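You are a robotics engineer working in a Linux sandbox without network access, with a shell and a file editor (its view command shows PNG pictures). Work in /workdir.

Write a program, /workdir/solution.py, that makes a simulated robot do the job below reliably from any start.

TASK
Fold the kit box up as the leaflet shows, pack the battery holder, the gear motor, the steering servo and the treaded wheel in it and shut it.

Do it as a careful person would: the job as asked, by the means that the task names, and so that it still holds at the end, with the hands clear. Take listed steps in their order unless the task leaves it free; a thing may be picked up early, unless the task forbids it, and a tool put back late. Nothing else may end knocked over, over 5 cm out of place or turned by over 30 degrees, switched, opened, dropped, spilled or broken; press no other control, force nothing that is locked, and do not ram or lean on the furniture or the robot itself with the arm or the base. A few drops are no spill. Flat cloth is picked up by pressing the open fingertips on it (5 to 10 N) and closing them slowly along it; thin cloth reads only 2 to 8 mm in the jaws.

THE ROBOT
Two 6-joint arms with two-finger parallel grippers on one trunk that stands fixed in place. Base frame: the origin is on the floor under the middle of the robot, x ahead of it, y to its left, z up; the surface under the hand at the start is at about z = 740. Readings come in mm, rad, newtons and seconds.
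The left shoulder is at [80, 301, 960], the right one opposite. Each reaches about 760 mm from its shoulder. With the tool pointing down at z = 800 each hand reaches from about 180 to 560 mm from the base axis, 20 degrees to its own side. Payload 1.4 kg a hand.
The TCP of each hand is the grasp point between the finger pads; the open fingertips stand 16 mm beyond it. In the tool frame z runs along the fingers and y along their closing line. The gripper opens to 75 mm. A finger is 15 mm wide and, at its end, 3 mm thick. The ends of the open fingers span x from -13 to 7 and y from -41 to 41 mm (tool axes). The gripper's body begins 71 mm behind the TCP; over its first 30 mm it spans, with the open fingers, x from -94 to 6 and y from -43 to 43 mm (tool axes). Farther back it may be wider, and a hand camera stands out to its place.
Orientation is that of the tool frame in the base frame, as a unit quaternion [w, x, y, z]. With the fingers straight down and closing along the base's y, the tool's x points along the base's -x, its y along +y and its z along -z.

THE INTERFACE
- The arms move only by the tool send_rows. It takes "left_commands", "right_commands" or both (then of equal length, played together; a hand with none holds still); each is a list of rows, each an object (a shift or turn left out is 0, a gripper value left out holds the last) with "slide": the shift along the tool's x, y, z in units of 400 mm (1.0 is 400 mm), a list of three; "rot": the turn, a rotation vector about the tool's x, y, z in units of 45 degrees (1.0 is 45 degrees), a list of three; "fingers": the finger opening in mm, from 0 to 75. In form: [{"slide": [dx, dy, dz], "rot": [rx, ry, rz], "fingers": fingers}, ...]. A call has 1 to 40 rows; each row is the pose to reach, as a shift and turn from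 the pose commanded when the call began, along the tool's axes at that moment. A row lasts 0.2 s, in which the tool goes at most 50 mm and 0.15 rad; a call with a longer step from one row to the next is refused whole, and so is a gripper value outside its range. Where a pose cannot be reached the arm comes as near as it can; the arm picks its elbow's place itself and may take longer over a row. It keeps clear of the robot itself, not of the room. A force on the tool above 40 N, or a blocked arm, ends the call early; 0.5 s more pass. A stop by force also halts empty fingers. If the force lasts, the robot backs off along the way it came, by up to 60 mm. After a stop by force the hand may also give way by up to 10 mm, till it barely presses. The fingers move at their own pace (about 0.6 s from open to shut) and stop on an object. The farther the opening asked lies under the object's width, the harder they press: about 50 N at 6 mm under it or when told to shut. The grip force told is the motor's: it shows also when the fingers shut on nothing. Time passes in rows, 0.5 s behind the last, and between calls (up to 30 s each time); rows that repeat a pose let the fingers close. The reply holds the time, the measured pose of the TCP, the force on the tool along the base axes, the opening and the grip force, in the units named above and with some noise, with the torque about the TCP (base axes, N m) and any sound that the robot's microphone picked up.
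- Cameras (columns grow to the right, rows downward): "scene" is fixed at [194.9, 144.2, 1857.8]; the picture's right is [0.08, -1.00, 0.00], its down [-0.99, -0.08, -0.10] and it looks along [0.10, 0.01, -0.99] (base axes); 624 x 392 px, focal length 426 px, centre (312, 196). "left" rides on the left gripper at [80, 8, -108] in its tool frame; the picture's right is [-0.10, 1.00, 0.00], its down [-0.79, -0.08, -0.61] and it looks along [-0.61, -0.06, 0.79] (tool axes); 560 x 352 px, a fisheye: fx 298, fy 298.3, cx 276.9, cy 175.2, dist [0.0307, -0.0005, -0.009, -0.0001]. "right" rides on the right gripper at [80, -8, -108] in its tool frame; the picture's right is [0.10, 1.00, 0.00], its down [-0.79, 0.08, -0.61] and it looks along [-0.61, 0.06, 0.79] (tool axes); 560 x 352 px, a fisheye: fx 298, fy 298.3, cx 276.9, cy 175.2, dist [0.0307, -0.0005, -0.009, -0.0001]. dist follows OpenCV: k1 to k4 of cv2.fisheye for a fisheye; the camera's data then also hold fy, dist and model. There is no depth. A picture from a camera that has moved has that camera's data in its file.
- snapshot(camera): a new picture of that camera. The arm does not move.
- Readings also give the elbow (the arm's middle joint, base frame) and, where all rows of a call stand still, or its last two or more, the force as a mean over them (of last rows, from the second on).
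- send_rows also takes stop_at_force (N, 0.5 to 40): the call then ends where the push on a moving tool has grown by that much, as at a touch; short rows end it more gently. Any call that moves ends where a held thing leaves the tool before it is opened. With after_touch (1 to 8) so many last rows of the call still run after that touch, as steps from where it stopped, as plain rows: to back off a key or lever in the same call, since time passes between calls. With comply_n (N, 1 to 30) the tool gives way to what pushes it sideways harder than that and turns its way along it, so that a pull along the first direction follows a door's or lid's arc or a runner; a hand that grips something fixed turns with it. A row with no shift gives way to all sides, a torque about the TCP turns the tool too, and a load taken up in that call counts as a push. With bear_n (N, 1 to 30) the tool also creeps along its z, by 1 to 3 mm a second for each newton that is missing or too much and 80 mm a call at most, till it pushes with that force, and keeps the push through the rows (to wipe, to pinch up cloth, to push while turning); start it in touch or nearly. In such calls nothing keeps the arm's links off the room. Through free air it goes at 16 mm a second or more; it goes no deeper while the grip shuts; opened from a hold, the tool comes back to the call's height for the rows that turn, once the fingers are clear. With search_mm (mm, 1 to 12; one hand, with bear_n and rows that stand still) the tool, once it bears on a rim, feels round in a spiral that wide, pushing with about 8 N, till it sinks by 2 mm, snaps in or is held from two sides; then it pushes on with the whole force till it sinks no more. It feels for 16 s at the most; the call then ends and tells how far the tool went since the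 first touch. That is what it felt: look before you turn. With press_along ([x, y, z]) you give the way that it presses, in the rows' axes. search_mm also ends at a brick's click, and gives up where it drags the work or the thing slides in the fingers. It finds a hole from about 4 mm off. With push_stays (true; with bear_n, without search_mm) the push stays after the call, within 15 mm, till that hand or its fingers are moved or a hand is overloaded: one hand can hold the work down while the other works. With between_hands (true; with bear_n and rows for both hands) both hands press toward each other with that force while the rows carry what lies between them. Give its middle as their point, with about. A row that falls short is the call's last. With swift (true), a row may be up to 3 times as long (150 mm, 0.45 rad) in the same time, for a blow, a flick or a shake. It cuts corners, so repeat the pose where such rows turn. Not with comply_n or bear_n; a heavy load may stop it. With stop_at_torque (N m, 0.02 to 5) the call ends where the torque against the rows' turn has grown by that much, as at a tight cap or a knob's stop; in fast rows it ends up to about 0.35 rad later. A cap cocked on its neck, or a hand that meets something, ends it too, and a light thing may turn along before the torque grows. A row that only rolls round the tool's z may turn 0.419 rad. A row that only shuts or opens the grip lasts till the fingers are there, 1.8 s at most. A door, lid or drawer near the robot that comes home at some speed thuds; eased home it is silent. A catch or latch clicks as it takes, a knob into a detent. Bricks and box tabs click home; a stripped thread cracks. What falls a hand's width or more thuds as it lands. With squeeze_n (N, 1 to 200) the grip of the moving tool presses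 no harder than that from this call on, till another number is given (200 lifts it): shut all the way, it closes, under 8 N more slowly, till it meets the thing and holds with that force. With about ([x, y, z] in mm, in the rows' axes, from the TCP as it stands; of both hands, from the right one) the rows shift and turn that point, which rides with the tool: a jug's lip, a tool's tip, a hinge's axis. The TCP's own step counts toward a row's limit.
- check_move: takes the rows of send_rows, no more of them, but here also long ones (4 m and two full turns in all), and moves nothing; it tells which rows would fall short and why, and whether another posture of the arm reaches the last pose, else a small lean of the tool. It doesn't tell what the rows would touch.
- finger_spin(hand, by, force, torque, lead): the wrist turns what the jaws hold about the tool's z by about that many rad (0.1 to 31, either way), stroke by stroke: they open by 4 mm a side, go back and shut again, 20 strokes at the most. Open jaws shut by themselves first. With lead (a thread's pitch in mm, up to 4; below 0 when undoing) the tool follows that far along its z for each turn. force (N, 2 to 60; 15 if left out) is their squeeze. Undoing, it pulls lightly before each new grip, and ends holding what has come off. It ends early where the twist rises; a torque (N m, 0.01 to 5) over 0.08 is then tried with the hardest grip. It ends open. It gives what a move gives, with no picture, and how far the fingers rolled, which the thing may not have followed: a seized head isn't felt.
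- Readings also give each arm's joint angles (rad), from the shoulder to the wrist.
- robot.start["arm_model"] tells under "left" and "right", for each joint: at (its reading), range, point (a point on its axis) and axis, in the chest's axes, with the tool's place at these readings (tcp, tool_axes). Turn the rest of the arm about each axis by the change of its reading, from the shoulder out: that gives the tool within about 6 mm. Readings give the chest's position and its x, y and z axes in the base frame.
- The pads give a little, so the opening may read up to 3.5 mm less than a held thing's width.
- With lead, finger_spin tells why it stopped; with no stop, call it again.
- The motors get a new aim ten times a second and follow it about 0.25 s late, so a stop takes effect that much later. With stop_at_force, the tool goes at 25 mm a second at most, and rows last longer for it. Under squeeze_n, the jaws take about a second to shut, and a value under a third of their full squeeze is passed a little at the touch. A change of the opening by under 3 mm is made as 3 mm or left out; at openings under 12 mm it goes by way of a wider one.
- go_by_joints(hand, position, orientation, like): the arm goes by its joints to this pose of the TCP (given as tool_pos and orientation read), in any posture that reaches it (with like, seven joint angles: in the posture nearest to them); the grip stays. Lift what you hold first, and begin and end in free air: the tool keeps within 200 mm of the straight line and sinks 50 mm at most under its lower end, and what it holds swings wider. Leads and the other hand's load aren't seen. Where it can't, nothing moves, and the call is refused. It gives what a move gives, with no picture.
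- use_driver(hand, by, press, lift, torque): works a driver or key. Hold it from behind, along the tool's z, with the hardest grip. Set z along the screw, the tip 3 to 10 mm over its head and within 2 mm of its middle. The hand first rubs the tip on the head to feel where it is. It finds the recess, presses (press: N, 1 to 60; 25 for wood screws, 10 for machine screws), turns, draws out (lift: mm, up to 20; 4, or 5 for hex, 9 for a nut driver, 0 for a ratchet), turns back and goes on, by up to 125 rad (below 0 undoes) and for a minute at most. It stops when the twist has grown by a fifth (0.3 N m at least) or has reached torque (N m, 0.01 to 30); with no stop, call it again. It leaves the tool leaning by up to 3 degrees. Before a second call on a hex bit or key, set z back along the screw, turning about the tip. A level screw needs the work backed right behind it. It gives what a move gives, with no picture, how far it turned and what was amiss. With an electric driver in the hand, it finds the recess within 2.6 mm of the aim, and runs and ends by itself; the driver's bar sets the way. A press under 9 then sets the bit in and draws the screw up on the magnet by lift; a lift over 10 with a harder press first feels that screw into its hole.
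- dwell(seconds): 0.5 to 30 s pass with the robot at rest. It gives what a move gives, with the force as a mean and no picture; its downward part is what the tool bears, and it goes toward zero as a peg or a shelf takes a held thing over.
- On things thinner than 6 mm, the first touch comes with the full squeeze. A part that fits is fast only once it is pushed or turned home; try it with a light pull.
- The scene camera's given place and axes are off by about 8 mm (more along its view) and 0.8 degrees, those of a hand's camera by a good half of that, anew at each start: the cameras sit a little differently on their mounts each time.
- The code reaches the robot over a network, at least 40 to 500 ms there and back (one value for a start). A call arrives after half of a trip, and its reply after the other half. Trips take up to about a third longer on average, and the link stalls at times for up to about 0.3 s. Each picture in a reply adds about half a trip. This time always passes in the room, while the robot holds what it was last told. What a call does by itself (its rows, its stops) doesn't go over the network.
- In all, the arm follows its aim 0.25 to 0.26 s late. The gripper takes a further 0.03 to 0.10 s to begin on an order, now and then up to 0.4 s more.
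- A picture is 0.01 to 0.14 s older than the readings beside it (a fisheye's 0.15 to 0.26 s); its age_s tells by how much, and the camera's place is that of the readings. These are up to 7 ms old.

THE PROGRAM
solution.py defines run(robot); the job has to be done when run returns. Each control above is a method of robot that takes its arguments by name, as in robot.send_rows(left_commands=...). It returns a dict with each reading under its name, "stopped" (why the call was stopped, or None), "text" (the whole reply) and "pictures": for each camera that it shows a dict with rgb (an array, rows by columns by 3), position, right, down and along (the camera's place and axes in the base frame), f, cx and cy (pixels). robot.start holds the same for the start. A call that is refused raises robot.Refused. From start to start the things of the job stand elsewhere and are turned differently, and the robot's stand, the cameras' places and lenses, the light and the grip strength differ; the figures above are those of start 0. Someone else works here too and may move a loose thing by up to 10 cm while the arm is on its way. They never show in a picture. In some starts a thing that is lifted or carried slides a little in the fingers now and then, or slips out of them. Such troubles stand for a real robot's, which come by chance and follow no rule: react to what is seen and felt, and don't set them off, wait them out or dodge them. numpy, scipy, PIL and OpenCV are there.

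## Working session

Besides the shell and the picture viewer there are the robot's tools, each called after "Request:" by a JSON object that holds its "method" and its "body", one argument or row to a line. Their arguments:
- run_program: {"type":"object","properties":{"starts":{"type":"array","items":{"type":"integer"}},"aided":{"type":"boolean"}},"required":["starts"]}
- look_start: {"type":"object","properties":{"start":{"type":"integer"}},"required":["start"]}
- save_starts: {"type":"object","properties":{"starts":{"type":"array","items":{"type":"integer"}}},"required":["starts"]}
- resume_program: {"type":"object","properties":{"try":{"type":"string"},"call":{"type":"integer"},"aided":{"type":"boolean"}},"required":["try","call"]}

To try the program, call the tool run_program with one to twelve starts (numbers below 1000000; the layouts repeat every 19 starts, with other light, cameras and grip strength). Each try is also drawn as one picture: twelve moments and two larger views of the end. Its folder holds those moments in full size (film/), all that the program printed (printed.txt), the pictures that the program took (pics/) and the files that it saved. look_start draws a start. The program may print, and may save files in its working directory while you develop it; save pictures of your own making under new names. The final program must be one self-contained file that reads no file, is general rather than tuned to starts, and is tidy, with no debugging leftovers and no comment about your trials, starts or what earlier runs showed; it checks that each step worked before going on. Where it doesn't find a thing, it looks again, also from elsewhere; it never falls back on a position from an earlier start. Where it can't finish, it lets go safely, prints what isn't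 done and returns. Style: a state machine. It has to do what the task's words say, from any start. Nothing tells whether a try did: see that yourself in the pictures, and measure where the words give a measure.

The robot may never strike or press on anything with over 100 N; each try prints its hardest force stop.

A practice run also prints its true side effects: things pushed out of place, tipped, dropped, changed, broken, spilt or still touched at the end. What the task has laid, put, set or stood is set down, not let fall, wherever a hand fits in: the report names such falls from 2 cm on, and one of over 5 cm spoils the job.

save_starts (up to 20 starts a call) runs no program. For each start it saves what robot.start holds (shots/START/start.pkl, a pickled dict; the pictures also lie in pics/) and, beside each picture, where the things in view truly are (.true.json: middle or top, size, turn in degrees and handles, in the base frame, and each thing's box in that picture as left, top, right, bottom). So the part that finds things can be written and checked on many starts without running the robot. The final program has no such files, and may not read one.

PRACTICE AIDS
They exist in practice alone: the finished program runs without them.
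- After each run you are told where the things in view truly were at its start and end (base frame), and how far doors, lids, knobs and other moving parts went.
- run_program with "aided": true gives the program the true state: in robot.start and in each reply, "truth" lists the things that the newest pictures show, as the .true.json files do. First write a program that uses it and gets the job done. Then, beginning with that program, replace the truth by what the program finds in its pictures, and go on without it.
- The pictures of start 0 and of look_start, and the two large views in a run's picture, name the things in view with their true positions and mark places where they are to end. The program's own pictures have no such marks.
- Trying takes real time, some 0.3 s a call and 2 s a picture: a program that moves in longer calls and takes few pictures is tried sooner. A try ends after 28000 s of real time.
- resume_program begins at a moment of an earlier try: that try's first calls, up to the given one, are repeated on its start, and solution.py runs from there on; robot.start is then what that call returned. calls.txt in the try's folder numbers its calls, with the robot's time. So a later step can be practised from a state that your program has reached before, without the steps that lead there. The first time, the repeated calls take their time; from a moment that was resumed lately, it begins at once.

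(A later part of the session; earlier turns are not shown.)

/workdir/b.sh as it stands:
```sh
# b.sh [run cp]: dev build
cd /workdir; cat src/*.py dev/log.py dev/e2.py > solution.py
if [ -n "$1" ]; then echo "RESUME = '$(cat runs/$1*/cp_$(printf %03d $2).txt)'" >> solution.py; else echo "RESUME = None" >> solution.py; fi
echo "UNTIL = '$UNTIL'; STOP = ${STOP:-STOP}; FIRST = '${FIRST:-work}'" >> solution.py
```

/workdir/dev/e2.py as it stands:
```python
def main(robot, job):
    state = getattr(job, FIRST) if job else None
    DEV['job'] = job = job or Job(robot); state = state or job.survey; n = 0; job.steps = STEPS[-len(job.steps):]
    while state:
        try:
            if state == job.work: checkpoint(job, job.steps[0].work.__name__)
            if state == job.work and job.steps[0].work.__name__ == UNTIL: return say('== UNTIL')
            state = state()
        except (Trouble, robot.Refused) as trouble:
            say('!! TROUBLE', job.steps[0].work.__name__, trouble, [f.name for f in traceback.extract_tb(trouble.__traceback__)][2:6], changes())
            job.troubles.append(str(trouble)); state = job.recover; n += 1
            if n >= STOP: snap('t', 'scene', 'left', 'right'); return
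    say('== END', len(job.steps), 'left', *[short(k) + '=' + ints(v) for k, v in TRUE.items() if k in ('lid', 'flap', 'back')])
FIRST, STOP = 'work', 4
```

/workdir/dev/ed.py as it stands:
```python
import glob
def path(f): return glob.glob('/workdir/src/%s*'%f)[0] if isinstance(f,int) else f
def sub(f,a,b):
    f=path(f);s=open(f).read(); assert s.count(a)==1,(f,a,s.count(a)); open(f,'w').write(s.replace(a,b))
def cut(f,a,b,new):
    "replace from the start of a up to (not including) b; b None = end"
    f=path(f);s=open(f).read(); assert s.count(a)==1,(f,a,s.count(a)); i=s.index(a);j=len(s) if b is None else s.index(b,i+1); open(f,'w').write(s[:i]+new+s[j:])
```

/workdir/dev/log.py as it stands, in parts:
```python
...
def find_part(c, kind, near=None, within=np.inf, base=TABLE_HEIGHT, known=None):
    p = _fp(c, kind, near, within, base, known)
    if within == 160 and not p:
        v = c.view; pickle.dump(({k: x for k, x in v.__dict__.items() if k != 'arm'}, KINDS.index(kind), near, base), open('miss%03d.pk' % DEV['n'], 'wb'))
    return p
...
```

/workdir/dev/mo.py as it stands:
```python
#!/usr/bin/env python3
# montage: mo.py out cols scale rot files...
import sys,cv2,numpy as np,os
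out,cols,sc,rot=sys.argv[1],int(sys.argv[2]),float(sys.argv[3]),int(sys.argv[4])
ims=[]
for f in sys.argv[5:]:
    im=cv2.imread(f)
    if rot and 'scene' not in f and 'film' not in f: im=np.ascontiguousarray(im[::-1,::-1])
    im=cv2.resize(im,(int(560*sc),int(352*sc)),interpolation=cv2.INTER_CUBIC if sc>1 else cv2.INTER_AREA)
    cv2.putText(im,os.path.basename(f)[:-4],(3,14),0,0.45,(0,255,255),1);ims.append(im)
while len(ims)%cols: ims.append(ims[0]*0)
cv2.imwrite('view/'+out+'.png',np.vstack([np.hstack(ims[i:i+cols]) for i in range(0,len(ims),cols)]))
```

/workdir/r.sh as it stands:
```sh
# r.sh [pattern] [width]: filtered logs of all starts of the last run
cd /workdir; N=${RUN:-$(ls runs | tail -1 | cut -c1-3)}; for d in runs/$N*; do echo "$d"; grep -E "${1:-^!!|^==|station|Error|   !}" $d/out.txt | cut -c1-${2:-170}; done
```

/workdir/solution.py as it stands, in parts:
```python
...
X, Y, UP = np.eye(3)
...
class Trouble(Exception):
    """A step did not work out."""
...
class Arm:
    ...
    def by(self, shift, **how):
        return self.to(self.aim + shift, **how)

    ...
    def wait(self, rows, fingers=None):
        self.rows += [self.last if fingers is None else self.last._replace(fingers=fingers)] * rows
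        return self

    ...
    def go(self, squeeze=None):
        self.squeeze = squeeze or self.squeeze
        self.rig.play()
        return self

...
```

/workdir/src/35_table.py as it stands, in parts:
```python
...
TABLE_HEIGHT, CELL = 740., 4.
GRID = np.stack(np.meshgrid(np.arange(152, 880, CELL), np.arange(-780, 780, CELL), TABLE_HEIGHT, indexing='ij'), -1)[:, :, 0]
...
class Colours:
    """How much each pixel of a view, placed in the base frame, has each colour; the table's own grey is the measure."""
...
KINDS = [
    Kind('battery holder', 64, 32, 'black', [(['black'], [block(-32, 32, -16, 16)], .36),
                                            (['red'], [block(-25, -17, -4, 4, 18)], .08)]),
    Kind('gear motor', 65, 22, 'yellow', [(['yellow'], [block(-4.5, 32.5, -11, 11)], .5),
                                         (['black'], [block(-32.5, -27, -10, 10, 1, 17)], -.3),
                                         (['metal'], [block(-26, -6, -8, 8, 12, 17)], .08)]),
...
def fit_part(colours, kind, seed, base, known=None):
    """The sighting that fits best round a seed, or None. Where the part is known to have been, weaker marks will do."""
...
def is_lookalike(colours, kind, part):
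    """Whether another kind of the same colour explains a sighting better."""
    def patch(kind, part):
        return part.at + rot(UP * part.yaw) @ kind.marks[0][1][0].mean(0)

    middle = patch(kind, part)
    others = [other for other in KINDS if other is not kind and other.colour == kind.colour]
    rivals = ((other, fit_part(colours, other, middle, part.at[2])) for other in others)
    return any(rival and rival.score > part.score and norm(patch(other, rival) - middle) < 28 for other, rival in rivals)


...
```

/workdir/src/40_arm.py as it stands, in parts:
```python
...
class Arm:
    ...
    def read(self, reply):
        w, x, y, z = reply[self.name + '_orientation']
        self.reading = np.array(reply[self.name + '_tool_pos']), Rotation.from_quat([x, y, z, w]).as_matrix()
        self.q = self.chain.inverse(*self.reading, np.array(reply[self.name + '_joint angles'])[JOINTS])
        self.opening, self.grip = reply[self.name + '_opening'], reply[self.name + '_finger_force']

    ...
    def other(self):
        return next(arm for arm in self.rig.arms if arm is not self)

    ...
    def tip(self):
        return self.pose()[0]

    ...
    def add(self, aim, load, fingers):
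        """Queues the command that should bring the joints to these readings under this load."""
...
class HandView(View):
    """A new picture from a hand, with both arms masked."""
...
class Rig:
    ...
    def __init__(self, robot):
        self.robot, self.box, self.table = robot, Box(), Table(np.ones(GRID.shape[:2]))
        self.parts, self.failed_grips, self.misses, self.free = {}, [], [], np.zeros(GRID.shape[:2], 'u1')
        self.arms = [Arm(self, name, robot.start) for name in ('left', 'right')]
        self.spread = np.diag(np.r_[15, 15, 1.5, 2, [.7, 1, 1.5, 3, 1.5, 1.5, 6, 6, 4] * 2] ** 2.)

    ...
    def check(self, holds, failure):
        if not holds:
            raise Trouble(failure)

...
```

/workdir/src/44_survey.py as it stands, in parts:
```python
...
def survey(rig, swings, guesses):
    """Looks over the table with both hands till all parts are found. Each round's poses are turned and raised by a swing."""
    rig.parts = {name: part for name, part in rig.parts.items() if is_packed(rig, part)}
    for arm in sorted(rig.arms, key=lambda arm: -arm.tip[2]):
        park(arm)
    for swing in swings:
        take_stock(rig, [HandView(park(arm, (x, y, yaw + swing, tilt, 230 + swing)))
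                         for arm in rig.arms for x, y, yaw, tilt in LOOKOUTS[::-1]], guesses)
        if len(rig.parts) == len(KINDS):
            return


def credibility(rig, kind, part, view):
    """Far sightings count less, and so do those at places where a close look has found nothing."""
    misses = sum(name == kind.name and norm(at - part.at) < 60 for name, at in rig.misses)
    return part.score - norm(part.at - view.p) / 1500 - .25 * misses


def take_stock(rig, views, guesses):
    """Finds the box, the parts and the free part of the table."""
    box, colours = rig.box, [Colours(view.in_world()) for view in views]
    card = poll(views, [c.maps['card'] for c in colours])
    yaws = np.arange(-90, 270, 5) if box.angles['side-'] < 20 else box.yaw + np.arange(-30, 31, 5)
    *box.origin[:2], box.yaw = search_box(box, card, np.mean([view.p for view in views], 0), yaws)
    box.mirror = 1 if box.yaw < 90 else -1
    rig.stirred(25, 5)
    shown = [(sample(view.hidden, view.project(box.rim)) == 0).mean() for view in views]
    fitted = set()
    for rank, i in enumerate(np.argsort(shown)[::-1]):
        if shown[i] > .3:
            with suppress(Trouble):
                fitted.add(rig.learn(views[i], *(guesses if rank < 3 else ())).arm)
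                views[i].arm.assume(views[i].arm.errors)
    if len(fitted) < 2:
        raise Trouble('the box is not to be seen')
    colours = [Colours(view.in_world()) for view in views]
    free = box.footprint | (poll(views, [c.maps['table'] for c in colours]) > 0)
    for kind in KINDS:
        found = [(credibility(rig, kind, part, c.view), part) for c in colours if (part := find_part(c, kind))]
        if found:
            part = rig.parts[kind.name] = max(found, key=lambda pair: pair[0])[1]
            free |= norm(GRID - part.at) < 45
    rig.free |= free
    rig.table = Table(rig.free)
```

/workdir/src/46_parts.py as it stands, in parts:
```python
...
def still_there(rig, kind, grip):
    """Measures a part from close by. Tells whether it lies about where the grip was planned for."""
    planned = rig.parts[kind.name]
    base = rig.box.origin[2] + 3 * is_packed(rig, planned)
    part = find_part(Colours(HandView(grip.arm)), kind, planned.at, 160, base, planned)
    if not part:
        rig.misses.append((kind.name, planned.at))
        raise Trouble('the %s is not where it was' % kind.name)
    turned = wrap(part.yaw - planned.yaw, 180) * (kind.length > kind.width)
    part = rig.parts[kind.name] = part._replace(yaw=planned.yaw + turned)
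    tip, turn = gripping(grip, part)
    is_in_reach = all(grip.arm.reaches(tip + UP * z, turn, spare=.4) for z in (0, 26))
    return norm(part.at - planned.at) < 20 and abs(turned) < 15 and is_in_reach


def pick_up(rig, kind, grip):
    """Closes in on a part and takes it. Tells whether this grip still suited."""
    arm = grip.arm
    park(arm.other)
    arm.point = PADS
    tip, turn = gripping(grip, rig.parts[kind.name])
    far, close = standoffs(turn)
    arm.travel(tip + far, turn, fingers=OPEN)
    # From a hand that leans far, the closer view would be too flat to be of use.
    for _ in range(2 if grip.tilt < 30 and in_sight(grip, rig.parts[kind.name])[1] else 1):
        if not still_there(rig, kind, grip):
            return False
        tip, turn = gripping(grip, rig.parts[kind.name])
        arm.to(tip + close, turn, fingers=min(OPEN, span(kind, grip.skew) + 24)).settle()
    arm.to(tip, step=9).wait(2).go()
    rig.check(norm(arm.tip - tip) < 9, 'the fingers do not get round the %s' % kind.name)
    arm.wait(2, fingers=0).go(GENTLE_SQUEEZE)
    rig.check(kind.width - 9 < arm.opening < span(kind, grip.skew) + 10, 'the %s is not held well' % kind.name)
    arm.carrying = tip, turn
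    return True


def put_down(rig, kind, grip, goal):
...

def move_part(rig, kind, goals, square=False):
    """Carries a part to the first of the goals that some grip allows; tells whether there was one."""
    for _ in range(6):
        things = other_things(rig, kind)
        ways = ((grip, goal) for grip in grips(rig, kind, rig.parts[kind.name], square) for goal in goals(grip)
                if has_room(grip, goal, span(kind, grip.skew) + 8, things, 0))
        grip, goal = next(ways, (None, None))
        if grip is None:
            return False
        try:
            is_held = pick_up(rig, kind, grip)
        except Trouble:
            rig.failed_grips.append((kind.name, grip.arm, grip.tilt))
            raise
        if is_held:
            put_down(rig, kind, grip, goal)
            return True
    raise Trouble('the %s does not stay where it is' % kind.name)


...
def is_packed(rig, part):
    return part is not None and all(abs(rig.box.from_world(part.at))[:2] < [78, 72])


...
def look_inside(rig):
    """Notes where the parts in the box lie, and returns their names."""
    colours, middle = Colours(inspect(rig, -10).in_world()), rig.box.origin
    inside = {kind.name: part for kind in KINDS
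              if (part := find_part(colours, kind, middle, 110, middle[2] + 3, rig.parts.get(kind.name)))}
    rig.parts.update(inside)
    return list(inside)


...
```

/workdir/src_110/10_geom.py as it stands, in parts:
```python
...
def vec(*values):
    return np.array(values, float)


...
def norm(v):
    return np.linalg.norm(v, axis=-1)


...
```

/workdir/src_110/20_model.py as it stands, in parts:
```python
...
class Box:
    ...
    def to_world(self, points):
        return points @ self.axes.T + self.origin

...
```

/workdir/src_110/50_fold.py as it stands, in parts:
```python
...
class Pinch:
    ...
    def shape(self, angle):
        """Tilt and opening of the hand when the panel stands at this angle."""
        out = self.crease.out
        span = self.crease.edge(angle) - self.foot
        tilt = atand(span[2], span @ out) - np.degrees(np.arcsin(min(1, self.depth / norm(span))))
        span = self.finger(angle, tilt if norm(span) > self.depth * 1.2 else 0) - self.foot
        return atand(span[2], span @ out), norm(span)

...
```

```bash
cd /workdir && cp final_113.py solution.py; grep -v "take_stock\|park\|^#.*rise" runs/114_start129/out.txt | cut -c1-190 | head -48; sh r.sh "^!!" 200; python3 dev/mo.py b 4 0.55 1 runs/113_start129/pics/{031_left,034_left,060_left,063_left,078_right,084_left,112_left,145_left}.png
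```

```text
station 374,-170,3 4
#19 r still_there 234,-271,84 e-3,-1,4 r0,0,-0 F3,0,0 o75 
#20 r still_there 234,-271,84 e-3,-1,4 r0,0,-0 F3,-1,0 o75 
#21 pin r e0,-2,3 cmd-q 0,14,-16,-1,-2,-3 > 0,7,-4,-6,-1,-2 cmd-aim -1,4,-5,-3,0,-3 elbow 67,67
   part treaded wheel 725,-367 moved 21,0,0 0 129 right (75, 45)
#24 l still_there 185,165,84 e-2,-1,2 r0,0,-0 F3,-2,-0 o75 
#25 l still_there 185,165,84 e-2,-1,2 r0,0,-0 F3,-2,0 o75 
#26 pin l e0,-1,3 cmd-q 0,13,-17,5,6,4 > 0,9,-10,3,7,4 cmd-aim 0,3,-3,-3,3,3 elbow 62,62
   part steering servo 650,87 moved 5,2,0 10 70 left (0, 45)
#28 l pick_up 224,177,40 e3,2,2 r0,-1,0 F-3,1,1 o61 
#29 l pick_up 224,177,40 e2,2,1 r0,0,0 F0,1,-0 o61 
#30 pin l e0,3,-3 cmd-q 0,-4,16,-9,2,2 > 0,-7,15,-10,2,1 cmd-aim -3,6,-6,2,5,3 elbow 21,21
#31 l pick_up 224,177,40 e-2,1,-7 r0,1,0 F-2,0,1 o61 
#32 l pick_up 224,177,40 e-2,1,-7 r0,1,0 F-1,0,1 o61 
#33 pin l e-2,1,-6 cmd-q 0,-3,-8,4,-4,-3 > 0,-3,-8,4,-4,-3 cmd-aim 0,-2,2,0,-2,-3 elbow 24,22
#34 l pick_up 224,177,40 e-2,1,-7 r0,1,-0 F-2,1,0 o61 
#35 l pick_up 224,177,14 e-1,0,-1 r0,0,-0 F-1,0,-0 o61 
#36 l pick_up 224,177,14 e0,1,-0 r0,0,0 F1,1,-0 o34/28 
*37 l put_down 110,373,34 e-1,-1,3 r0,0,-0 F0,0,-1 o34/28 servo=531,285,775,-2,0
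#38 l put_down 110,373,34 e-1,-1,2 r0,0,-0 F0,0,-1 o34/28 
#39 pin l e-2,0,-1 cmd-q -3,8,1,-10,-4,-3 > -2,4,1,-8,-3,-2 cmd-aim -1,3,-1,1,-2,-3 elbow 119,119
*40 l put_down 110,373,14 e-2,1,-1 r0,1,-0 F1,0,-0 o34/27 servo=530,287,751,-2,0
*41 l put_down 110,373,14 e0,1,0 r0,0,-0 F0,-1,-1 o58 servo=530,286,749,-2,0
#42 l put_down 110,373,79 e0,1,-0 r0,0,-0 F-1,0,1 o58 
#43 l still_there -40,439,95 e0,2,-0 r0,0,0 F-3,1,1 o75 
   part gear motor 380,344 moved -1,1,0 -6 104 left (0, 0)
#45 l pick_up -41,440,36 e2,2,2 r0,0,0 F0,0,-1 o45 
#46 l pick_up -41,440,36 e1,1,-0 r0,0,0 F1,0,-1 o45 
   part gear motor 380,343 moved 0,-1,0 -0 96 left (0, 0)
#48 l pick_up -41,439,36 e1,1,-0 r0,0,-0 F0,0,-0 o45 
#49 l pick_up -41,439,10 e0,-1,1 r0,0,-0 F0,1,-1 o45 
*50 l pick_up -41,439,10 e0,-1,-1 r0,0,-0 F1,0,-0 o21/26 motor=382,347,750,143,0
   ! send_rows ['stopped in row 5 (left hand): the held thing left the tool
#52 pin l e19,-32,11 cmd-q -102,12,21,-29,1,328 > -103,12,22,-29,1,328 cmd-aim -1,4,2,-2,-2,3 elbow 110,110
#53 pin r e-1,3,-2 cmd-q -7,-4,-1,5,-1,-4 > -7,-4,-1,5,-1,-4 cmd-aim -1,-3,4,3,-2,1 elbow 108,108
*53 l put_down -49,445,41 e0,0,0 r0,0,0 F0,0,0 o0/25 motor=387,356,749,167,0
!! TROUBLE fold_sides a move was cut short ['bring_to_station', 'lay_aside', 'move_aside', 'move_part'] 
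#54 r <lambda> -186,-218,228 e0,0,0 r0,0,-0 F1,0,0 o75 
#56 l <lambda> -49,445,41 e0,-1,0 r0,0,-0 F1,0,0 o0/25 
#63 pin l e-1,-1,1 cmd-q -5,-10,15,-3,2,1 > -3,-4,4,-2,2,1 cmd-aim -1,-6,2,1,2,3 elbow 109,109
station 374,-170,3 4
#80 r still_there 233,-273,84 e2,0,5 r0,-1,-0 F0,1,1 o75 
   part treaded wheel 728,-365 moved 25,2,0 0 127 right (180, 45)
#83 l still_there -36,448,95 e-2,3,-0 r0,0,0 F0,0,-0 o75 
   part gear motor 385,351 moved 1,-1,0 -5 109 left (0, 0)
#85 l pick_up -35,447,36 e-2,0,1 r0,0,0 F0,0,-1 o45 
   part gear motor 384,351 moved -1,1,0 -0 102 left (0, 0)
#87 l pick_up -36,447,36 e-1,1,1 r0,0,0 F-1,0,-2 o45 
runs/114_start123
runs/114_start124
runs/114_start129
!! TROUBLE fold_sides a move was cut short ['bring_to_station', 'lay_aside', 'move_aside', 'move_part'] 
```

View /workdir/view/b.png

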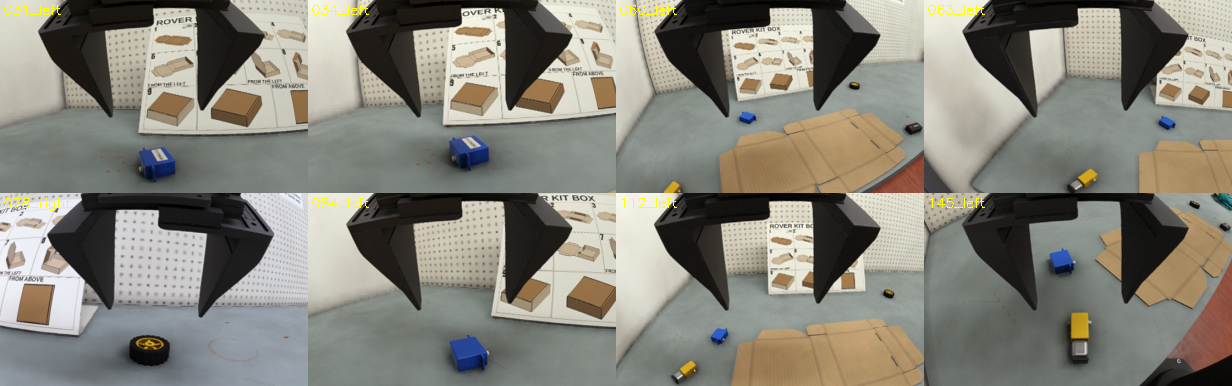

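```bash
cd /workdir && export OMP_NUM_THREADS=1 OPENBLAS_NUM_THREADS=1 && python3 - <<'E'
exec(open('dev/ed.py').read())
sub(40,"        self.parts, self.failed_grips, self.misses, self.free = {}, [], [], np.zeros(GRID.shape[:2], 'u1')\n",
"""        self.parts, self.last_seen, self.free = {}, {}, np.zeros(GRID.shape[:2], 'u1')
        self.failed_grips, self.misses, self.tumbled = [], [], set()
""")
sub(44,"""    rig.parts = {name: part for name""","""    rig.last_seen.update(rig.parts)
    rig.parts = {name: part for name""")
sub(44,"def credibility(",'''def sight(rig, colours, kind, near=None, within=np.inf, base=TABLE_HEIGHT):
    """Finds a part in a view. One that may have tumbled over is known by its body alone, close to where it last was."""
    known = rig.parts.get(kind.name) or rig.last_seen.get(kind.name)
    part = find_part(colours, kind, near, within, base, None if near is None else known)
    if part or kind.name not in rig.tumbled:
        return part
    part = find_part(colours, kind._replace(marks=kind.marks[:1]), known.at, 130, base)
    if part and (near is None or norm(part.at - near) < within):
        others = (fit_part(colours, other, part.at, base) for other in KINDS if other is not kind)
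        return None if any(other and norm(other.at - part.at) < 28 for other in others) else part


def credibility(''')
sub(44,"(part := find_part(c, kind))","(part := sight(rig, c, kind))")
sub(35,"if other is not kind and other.colour == kind.colour]","if other.name != kind.name and other.colour == kind.colour]")
sub(46,"""    base = rig.box.origin[2] + 3 * is_packed(rig, planned)
    part = find_part(Colours(HandView(grip.arm)), kind, planned.at, 160, base, planned)
""","""    part = sight(rig, Colours(HandView(grip.arm)), kind, planned.at, 160, rig.box.origin[2] + 3 * is_packed(rig, planned))
""")
sub(46,"""    inside = {kind.name: part for kind in KINDS
              if (part := find_part(colours, kind, middle, 110, middle[2] + 3, rig.parts.get(kind.name)))}
""","""    inside = {kind.name: part for kind in KINDS if (part := sight(rig, colours, kind, middle, 110, middle[2] + 3))}
""")
sub(46,"""    rig.check(kind.width - 9 < arm.opening <""","""    narrowest = 12 if kind.name in rig.tumbled else kind.width - 9
    rig.check(narrowest < arm.opening <""")
sub(46,"""        try:
            is_held = pick_up(rig, kind, grip)
        except Trouble:
            rig.failed_grips.append((kind.name, grip.arm, grip.tilt))
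            raise
        if is_held:
            put_down(rig, kind, grip, goal)
            return True
""","""        try:
            if pick_up(rig, kind, grip):
                put_down(rig, kind, grip, goal)
                return True
        except Trouble:
            note_failure(rig, kind, grip)
            raise
""")
sub(46,"def move_part(",'''def note_failure(rig, kind, grip):
    """Notes a grip that did not come about, or the place at which a part slipped out of it."""
    arm = grip.arm
    if not arm.carrying:
        rig.failed_grips.append((kind.name, arm, grip.tilt))
    elif arm.opening < 10:
        rig.tumbled.add(kind.name)
        rig.last_seen[kind.name] = rig.parts.pop(kind.name)._replace(at=rig.box.to_world(vec(*arm.tip[:2], 0)))


def move_part(''')
E
sed -n 68,100p dev/log.py | cut -c1-200; cat dev/h2.py | cut -c1-200 | head -30
```

```text
_fp = find_part
def find_part(c, kind, near=None, within=np.inf, base=TABLE_HEIGHT, known=None):
    p = _fp(c, kind, near, within, base, known)
    if within == 160 and not p:
        v = c.view; pickle.dump(({k: x for k, x in v.__dict__.items() if k != 'arm'}, KINDS.index(kind), near, base), open('miss%03d.pk' % DEV['n'], 'wb'))
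    return p
_se, _st, _li, _fs = Rig.search, still_there, look_inside, find_station
def dsearch(rig, view, g):
    fit = _se(rig, view, g); rig.seen = view, fit; return fit
Rig.search = dsearch
def still_there(rig, kind, grip):
    a = rig.parts[kind.name]; r = _st(rig, kind, grip); b = rig.parts[kind.name]
    say('   part', kind.name, ints(b.at[:2]), 'moved', ints(b.at - a.at), ints(b.yaw - a.yaw), ints(b.score * 100), grip.arm.name, grip[1:]); return r
def look_inside(rig):
    r = _li(rig); say('   inside', *[n.split()[1] + ' ' + ints([*rig.box.from_world(rig.parts[n].at)[:2], rig.parts[n].score * 100]) for n in r]); return r
def find_station(rig, *a):
    r = _fs(rig, *a)
    if type(rig) is Rig: say('station', ints(r[0].box.place), len(r[1]))
    return r
_pin = Arm.pin
def dpin(a, pose):
    q = a.q; _pin(a, pose); c = a.sent.command
    say('#%d pin' % DEV['n'], a.name[0], 'e' + ints(a.tip - a.pose(a.sent.aim)[0]), 'cmd-q', ints(np.degrees(c - q) * 10), '>', ints(np.degrees(c - a.q) * 10), 'cmd-aim', ints(np.degrees(c - a.sent.ai
Rig.play, Rig.learn, Arm.pin = dplay, dlook, dpin
class Pk(pickle.Pickler):
    def persistent_id(s, o):
        if isinstance(o, Proxy): return 'robot'
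        if (isinstance(o, type) or type(o) is type(say)) and globals().get(o.__name__) is o and o is not Rotation: return o.__name__
class Upk(pickle.Unpickler):
    def persistent_load(s, i): return DEV['robot'] if i == 'robot' else globals()[i]
def checkpoint(obj, tag):
    if isinstance(obj, Rehearsal): return
    obj = DEV.get('job', obj)
import random
_pl, LEFT = Rig.play, {}
LEN = dict(fold_sides=45, fold_front_ears=24, fold_front=36, fold_back_ears=20, fold_wings=50, fold_back=14, pack=36, shut=16)
def pl(rig):
    had = any(a.rows for a in rig.arms); _pl(rig)
    names = [f.name for f in traceback.extract_stack()]
    if had and 'work' in names:
        n = DEV['job'].steps[0].work.__name__
        if not LEFT: random.seed(int(rig.box.origin[0] * 1000))
        LEFT[n] = LEFT.get(n, random.randint(2, LEN[n])) - 1
        if LEFT[n] == 0: raise Trouble('test')
Rig.play = pl
_c = caller
def caller():
    f = sys._getframe(2)
    while f.f_code.co_name in ('go', 'play', '__init__', 'look', 'dlook', 'dplay', 'settle', 'arrive', 'pl'): f = f.f_back
    return f.f_code.co_name
```

```bash
cd /workdir && export OMP_NUM_THREADS=1 OPENBLAS_NUM_THREADS=1 && python3 - <<'E'
exec(open('dev/ed.py').read())
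sub(44,"""    part = find_part(colours, kind._replace(marks=kind.marks[:1]), known.at, 130, base)
""","""    names, bodies, least = kind.marks[0]
    part = find_part(colours, kind._replace(marks=[(names, bodies, 1.3 * least)]), known.at, 130, base)
""")
E
cat > dev/h3.py <<'E'
_pd, _ci = put_down, Colours.__init__
def put_down(rig, kind, grip, goal):
    if kind is KINDS[0] and 'dropped' not in DEV:
        DEV['dropped'] = 1; a = grip.arm
        a.by(vec(-15, 5, 18)).wait(3, fingers=70).by(20 * UP).wait(4, fingers=0).go(); raise Trouble('test drop')
    _pd(rig, kind, grip, goal)
def ci(s, v):
    _ci(s, v)
    if 'dropped' in DEV: s.maps['red'] *= 0
Colours.__init__ = ci
E
UNTIL=shut sh b.sh; cat dev/h3.py >> solution.py
```

```text
(no output)
```

Request:
{"method": "run_program", "body": {
  "starts": [114,126,129],
  "aided": true
}}

```text
start 114: the program ran to its end; ended at 1081 s after 426 calls; force stops 0; side effects: none; picture: runs/115_start114/film.png
truly, at the start (base frame, mm): kit box middle [368.0, 117.0, 741.0], turned -30.0 degrees; battery holder middle [573.0, 13.0, 749.0], turned -137.0 degrees; kit box inside top [369.0, 119.0, 743.0], turned -30.0 degrees; gear motor middle [367.0, 531.0, 749.0], turned 68.0 degrees; steering servo middle [587.0, 440.0, 749.0], turned 14.0 degrees; treaded wheel middle [261.0, -211.0, 749.0], turned 151.0 degrees; kit box inner wall middle [287.0, -21.0, 741.0], turned to 0.0 degrees (shut 90.0, open 0.0); kit box wall top middle [301.0, 2.0, 741.0], turned to -0.0 degrees (shut 90.0, open 0.0); kit box front wall middle [315.0, 26.0, 741.0], turned to -0.0 degrees (shut 90.0, open 0.0); kit box left back ear middle [325.0, 264.0, 741.0], turned to 0.0 degrees (shut 90.0, open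 0.0); kit box left front ear middle [218.0, 80.0, 741.0], turned to -0.0 degrees (shut 90.0, open 0.0); kit box left side middle [272.0, 173.0, 741.0], turned to 0.0 degrees (shut 90.0, open 0.0); kit box left lid wing middle [386.0, 349.0, 741.0], turned to 0.0 degrees (shut 90.0, open 0.0); kit box right front ear middle [409.0, -31.0, 741.0], turned to -0.0 degrees (shut 90.0, open 0.0); kit box back wall middle [421.0, 209.0, 741.0], turned to -0.0 degrees (shut 90.0, open 0.0); kit box lid middle [472.0, 296.0, 741.0], turned to 0.0 degrees (shut 90.0, open 0.0)
truly, at the end (base frame, mm): kit box middle [391.0, -105.0, 741.0], turned 4.0 degrees; battery holder middle [423.0, -137.0, 752.0], turned -175.0 degrees; kit box inside top [390.0, -103.0, 743.0], turned 4.0 degrees; gear motor middle [414.0, -56.0, 752.0], turned 3.0 degrees; steering servo middle [349.0, -67.0, 752.0], turned 4.0 degrees; treaded wheel middle [358.0, -134.0, 752.0], turned 156.0 degrees; kit box wall top middle [396.0, -183.0, 790.0], turned to 79.8 degrees (shut 90.0, open 0.0); kit box inner wall middle [396.0, -179.0, 767.0], turned to 99.2 degrees (shut 90.0, open 0.0); kit box left side middle [304.0, -111.0, 766.0], turned to 88.6 degrees (shut 90.0, open 0.0); kit box front wall middle [396.0, -186.0, 766.0], turned to 89.5 degrees (shut 90.0, open 0.0); kit box left front ear middle [339.0, -187.0, 766.0], turned to 89.9 degrees (shut 90.0, open 0.0); kit box left back ear middle [325.0, -28.0, 766.0], turned to 84.2 degrees (shut 90.0, open 0.0); kit box right side middle [477.0, -98.0, 766.0], turned to 88.6 degrees (shut 90.0, open 0.0); kit box right back ear middle [445.0, -24.0, 766.0], turned to 93.3 degrees (shut 90.0, open 0.0); kit box back wall middle [383.0,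 -4.0, 756.0], turned to 38.0 degrees (shut 90.0, open 0.0); kit box left lid wing middle [300.0, 60.0, 834.0], turned to 102.4 degrees (shut 90.0, open 0.0)
truly, parts that move: kit box inner wall turns from 90 (shut) to 0 (open) degrees: 0 at the start, -2 to 113.5 on the way, 99.2 at the end; kit box wall top turns from 90 (shut) to 0 (open) degrees: -0 at the start, -0 to 106.1 on the way, 79.8 at the end; kit box front wall turns from 90 (shut) to 0 (open) degrees: -0 at the start, -0.1 to 90.8 on the way, 89.5 at the end; kit box left back ear turns from 90 (shut) to 0 (open) degrees: 0 at the start, -44 to 164.2 on the way, 84.2 at the end; kit box left front ear turns from 90 (shut) to 0 (open) degrees: -0 at the start, -43.6 to 166.1 on the way, 89.9 at the end; kit box left side turns from 90 (shut) to 0 (open) degrees: 0 at the start, 0 to 152.9 on the way, 88.6 at the end; kit box left lid wing turns from 90 (shut) to 0 (open) degrees: 0 at the start, 0 to 172 on the way, 102.4 at the end; kit box right front ear turns from 90 (shut) to 0 (open) degrees: -0 at the start, -57.3 to 161.1 on the way, 89.9 at the end

start 126: the program ran to its end; ended at 1044 s after 421 calls; force stops 0; side effects: none; picture: runs/115_start126/film.png
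truly, at the start (base frame, mm): kit box middle [337.0, -42.0, 741.0], turned 18.0 degrees; battery holder middle [459.0, -412.0, 749.0], turned 19.0 degrees; kit box inside top [336.0, -41.0, 743.0], turned 18.0 degrees; gear motor middle [417.0, 288.0, 749.0], turned 4.0 degrees; steering servo middle [457.0, 182.0, 749.0], turned 153.0 degrees; treaded wheel middle [284.0, -417.0, 749.0], turned 36.0 degrees; kit box back wall middle [304.0, 58.0, 741.0], turned to -0.0 degrees (shut 90.0, open 0.0); kit box left back ear middle [199.0, 24.0, 741.0], turned to 0.0 degrees (shut 90.0, open 0.0); kit box lid middle [273.0, 154.0, 741.0], turned to -0.0 degrees (shut 90.0, open 0.0); kit box left lid wing middle [176.0, 126.0, 741.0], turned to 0.0 degrees (shut 90.0, open 0.0); kit box left side middle [232.0, -76.0, 741.0], turned to 0.0 degrees (shut 90.0, open 0.0); kit box left front ear middle [265.0, -179.0, 741.0], turned to -0.0 degrees (shut 90.0, open 0.0); kit box right back ear middle [409.0, 92.0, 741.0], turned to 0.0 degrees (shut 90.0, open 0.0); kit box front wall middle [370.0, -143.0, 741.0], turned to -0.0 degrees (shut 90.0, open 0.0); kit box wall top middle [378.0, -169.0, 741.0], turned to -0.0 degrees (shut 90.0, open 0.0); kit box inner wall middle [386.0, -194.0, 741.0], turned to 0.0 degrees (shut 90.0, open 0.0)
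truly, at the end (base frame, mm): kit box middle [393.0, -108.0, 741.0], turned 4.0 degrees; battery holder middle [425.0, -143.0, 752.0], turned 3.0 degrees; kit box inside top [393.0, -106.0, 743.0], turned 4.0 degrees; gear motor middle [416.0, -60.0, 752.0], turned 3.0 degrees; steering servo middle [353.0, -75.0, 752.0], turned -176.0 degrees; treaded wheel middle [360.0, -138.0, 752.0], turned 100.0 degrees; kit box wall top middle [398.0, -186.0, 790.0], turned to 79.9 degrees (shut 90.0, open 0.0); kit box inner wall middle [398.0, -182.0, 767.0], turned to 99.2 degrees (shut 90.0, open 0.0); kit box left side middle [306.0, -113.0, 766.0], turned to 88.7 degrees (shut 90.0, open 0.0); kit box front wall middle [399.0, -189.0, 766.0], turned to 89.5 degrees (shut 90.0, open 0.0); kit box left front ear middle [341.0, -189.0, 766.0], turned to 89.9 degrees (shut 90.0, open 0.0); kit box left back ear middle [328.0, -35.0, 766.0], turned to 93.6 degrees (shut 90.0, open 0.0); kit box right side middle [480.0, -102.0, 766.0], turned to 88.7 degrees (shut 90.0, open 0.0); kit box right back ear middle [448.0, -27.0, 766.0], turned to 93.3 degrees (shut 90.0, open 0.0); kit box back wall middle [387.0, -7.0, 757.0], turned to 39.3 degrees (shut 90.0, open 0.0); kit box left lid wing middle [304.0, 56.0, 837.0], turned to 102.5 degrees (shut 90.0, open 0.0)
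truly, parts that move: kit box back wall turns from 90 (shut) to 0 (open) degrees: -0 at the start, -4.4 to 90.6 on the way, 39.3 at the end; kit box left back ear turns from 90 (shut) to 0 (open) degrees: 0 at the start, -69.5 to 165 on the way, 93.6 at the end; kit box lid turns from 90 (shut) to 0 (open) degrees: -0 at the start, -0.4 to 10.7 on the way, 0.1 at the end; kit box left lid wing turns from 90 (shut) to 0 (open) degrees: 0 at the start, 0 to 172 on the way, 102.5 at the end; kit box left side turns from 90 (shut) to 0 (open) degrees: 0 at the start, 0 to 158.5 on the way, 88.7 at the end; kit box left front ear turns from 90 (shut) to 0 (open) degrees: -0 at the start, -69.5 to 166.2 on the way, 89.9 at the end; kit box right back ear turns from 90 (shut) to 0 (open) degrees: 0 at the start, -69.8 to 164.2 on the way, 93.3 at the end; kit box front wall turns from 90 (shut) to 0 (open) degrees: -0 at the start, -0.1 to 90.7 on the way, 89.5 at the end

start 129: the program ran to its end; ended at 1267 s after 493 calls; force stops 0; side effects: none; picture: runs/115_start129/film.png
truly, at the start (base frame, mm): kit box middle [433.0, -92.0, 741.0], turned 1.0 degrees; battery holder middle [367.0, -353.0, 749.0], turned 80.0 degrees; kit box inside top [433.0, -90.0, 743.0], turned 1.0 degrees; gear motor middle [383.0, 347.0, 749.0], turned 145.0 degrees; steering servo middle [647.0, 94.0, 749.0], turned 30.0 degrees; treaded wheel middle [714.0, -365.0, 749.0], turned 68.0 degrees; kit box left front ear middle [324.0, -201.0, 741.0], turned to -0.0 degrees (shut 90.0, open 0.0); kit box wall top middle [435.0, -225.0, 741.0], turned to -0.0 degrees (shut 90.0, open 0.0); kit box front wall middle [435.0, -197.0, 741.0], turned to -0.0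 degrees (shut 90.0, open 0.0); kit box inner wall middle [436.0, -252.0, 741.0], turned to 0.0 degrees (shut 90.0, open 0.0); kit box left side middle [322.0, -94.0, 741.0], turned to 0.0 degrees (shut 90.0, open 0.0); kit box right front ear middle [545.0, -197.0, 741.0], turned to -0.0 degrees (shut 90.0, open 0.0); kit box left back ear middle [321.0, 12.0, 741.0], turned to 0.0 degrees (shut 90.0, open 0.0); kit box lid flap middle [428.0, 210.0, 741.0], turned to 0.0 degrees (shut 90.0, open 0.0); kit box right side middle [544.0, -90.0, 741.0], turned to 0.0 degrees (shut 90.0, open 0.0); kit box back wall middle [431.0, 14.0, 741.0], turned to -0.0 degrees (shut 90.0, open 0.0)
truly, at the end (base frame, mm): kit box middle [401.0, -101.0, 741.0], turned 6.0 degrees; battery holder middle [430.0, -134.0, 752.0], turned -174.0 degrees; kit box inside top [401.0, -99.0, 743.0], turned 6.0 degrees; gear motor middle [427.0, -51.0, 752.0], turned -174.0 degrees; steering servo middle [358.0, -66.0, 752.0], turned 7.0 degrees; treaded wheel middle [365.0, -131.0, 752.0], turned 79.0 degrees; kit box wall top middle [409.0, -179.0, 790.0], turned to 79.8 degrees (shut 90.0, open 0.0); kit box inner wall middle [409.0, -175.0, 767.0], turned to 99.2 degrees (shut 90.0, open 0.0); kit box left side middle [314.0, -110.0, 766.0], turned to 88.7 degrees (shut 90.0, open 0.0); kit box front wall middle [410.0, -182.0, 766.0], turned to 89.5 degrees (shut 90.0, open 0.0); kit box left front ear middle [352.0, -185.0, 766.0], turned to 89.9 degrees (shut 90.0, open 0.0); kit box left back ear middle [333.0, -30.0, 766.0], turned to 92.4 degrees (shut 90.0, open 0.0); kit box right side middle [488.0, -91.0, 766.0], turned to 88.6 degrees (shut 90.0, open 0.0); kit box right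 back ear middle [452.0, -18.0, 766.0], turned to 93.1 degrees (shut 90.0, open 0.0); kit box back wall middle [390.0, -1.0, 757.0], turned to 40.4 degrees (shut 90.0, open 0.0); kit box left lid wing middle [305.0, 57.0, 838.0], turned to 102.5 degrees (shut 90.0, open 0.0)
truly, parts that move: kit box left front ear turns from 90 (shut) to 0 (open) degrees: -0 at the start, -47.4 to 164.8 on the way, 89.9 at the end; kit box wall top turns from 90 (shut) to 0 (open) degrees: -0 at the start, -0 to 101.4 on the way, 79.8 at the end; kit box front wall turns from 90 (shut) to 0 (open) degrees: -0 at the start, -0.1 to 90.8 on the way, 89.5 at the end; kit box inner wall turns from 90 (shut) to 0 (open) degrees: 0 at the start, -0.6 to 111.7 on the way, 99.2 at the end; kit box left side turns from 90 (shut) to 0 (open) degrees: 0 at the start, 0 to 154 on the way, 88.7 at the end; kit box right front ear turns from 90 (shut) to 0 (open) degrees: -0 at the start, -55.2 to 164.4 on the way, 89.9 at the end; kit box left back ear turns from 90 (shut) to 0 (open) degrees: 0 at the start, -47.8 to 164.7 on the way, 92.4 at the end; kit box lid flap turns from 90 (shut) to 0 (open) degrees: 0 at the start, 0 to 109.3 on the way, 45.2 at the end
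```

```bash
cd /workdir && sh r.sh "^!!|   ! " 150; cat src/*.py > solution.py; cp solution.py final_116.py; awk 'length>130' solution.py | wc -l; python3 -c "import solution"; grep -n "def sight" -A14 solution.py; grep -n "def find_part" -A8 solution.py
```

```text
runs/115_start114
!! TROUBLE fold_sides test drop ['bring_to_station', 'move_aside', 'move_part', 'put_down'] 
   ! send_rows ['stopped in row 5 (right hand): the held thing left the tool
   ! send_rows ['heard: click, click']
runs/115_start126
   ! send_rows ['stopped in row 4 (right hand): the held thing left the tool
   ! send_rows ['heard: click, click']
!! TROUBLE pack test drop ['pack', 'pack_part', 'move_part', 'put_down'] 
runs/115_start129
!! TROUBLE fold_sides test drop ['bring_to_station', 'lay_aside', 'move_aside', 'move_part'] 
   ! send_rows ['stopped in row 1 (right hand): the held thing left the tool
   ! send_rows ['heard: click, click']
0
1116:def sight(rig, colours, kind, near=None, within=np.inf, base=TABLE_HEIGHT):
1117-    """Finds a part in a view. One that may have tumbled over is known by its body alone, close to where it last was."""
1118-    known = rig.parts.get(kind.name) or rig.last_seen.get(kind.name)
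1119-    part = find_part(colours, kind, near, within, base, None if near is None else known)
1120-    if part or kind.name not in rig.tumbled:
1121-        return part
1122-    names, bodies, least = kind.marks[0]
1123-    part = find_part(colours, kind._replace(marks=[(names, bodies, 1.3 * least)]), known.at, 130, base)
1124-    if part and (near is None or norm(part.at - near) < within):
1125-        others = (fit_part(colours, other, part.at, base) for other in KINDS if other is not kind)
1126-        return None if any(other and norm(other.at - part.at) < 28 for other in others) else part
1127-
1128-
1129-def credibility(rig, kind, part, view):
1130-    """Far sightings count less, and so do those at places where a close look has found nothing."""
567:def find_part(colours, kind, near=None, within=np.inf, base=TABLE_HEIGHT, known=None):
568-    """The best sighting of a part in a view, or None. It is sought at patches of its colour and where it is expected."""
569-    mask = (colours.from_above(kind.colour) > .4).astype('u1')
570-    seeds = [known.at] if known and norm(known.at - near) < within else []
571-    for operation in cv2.MORPH_CLOSE, cv2.MORPH_OPEN:
572-        mask = cv2.morphologyEx(mask, operation, np.ones((3, 3)))
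573-        _, _, stats, centres = cv2.connectedComponentsWithStats(mask)
574-        for area, (column, row) in zip(stats[1:, cv2.CC_STAT_AREA] * CELL ** 2, centres[1:]):
575-            seed = GRID[round(row), round(column)]
```

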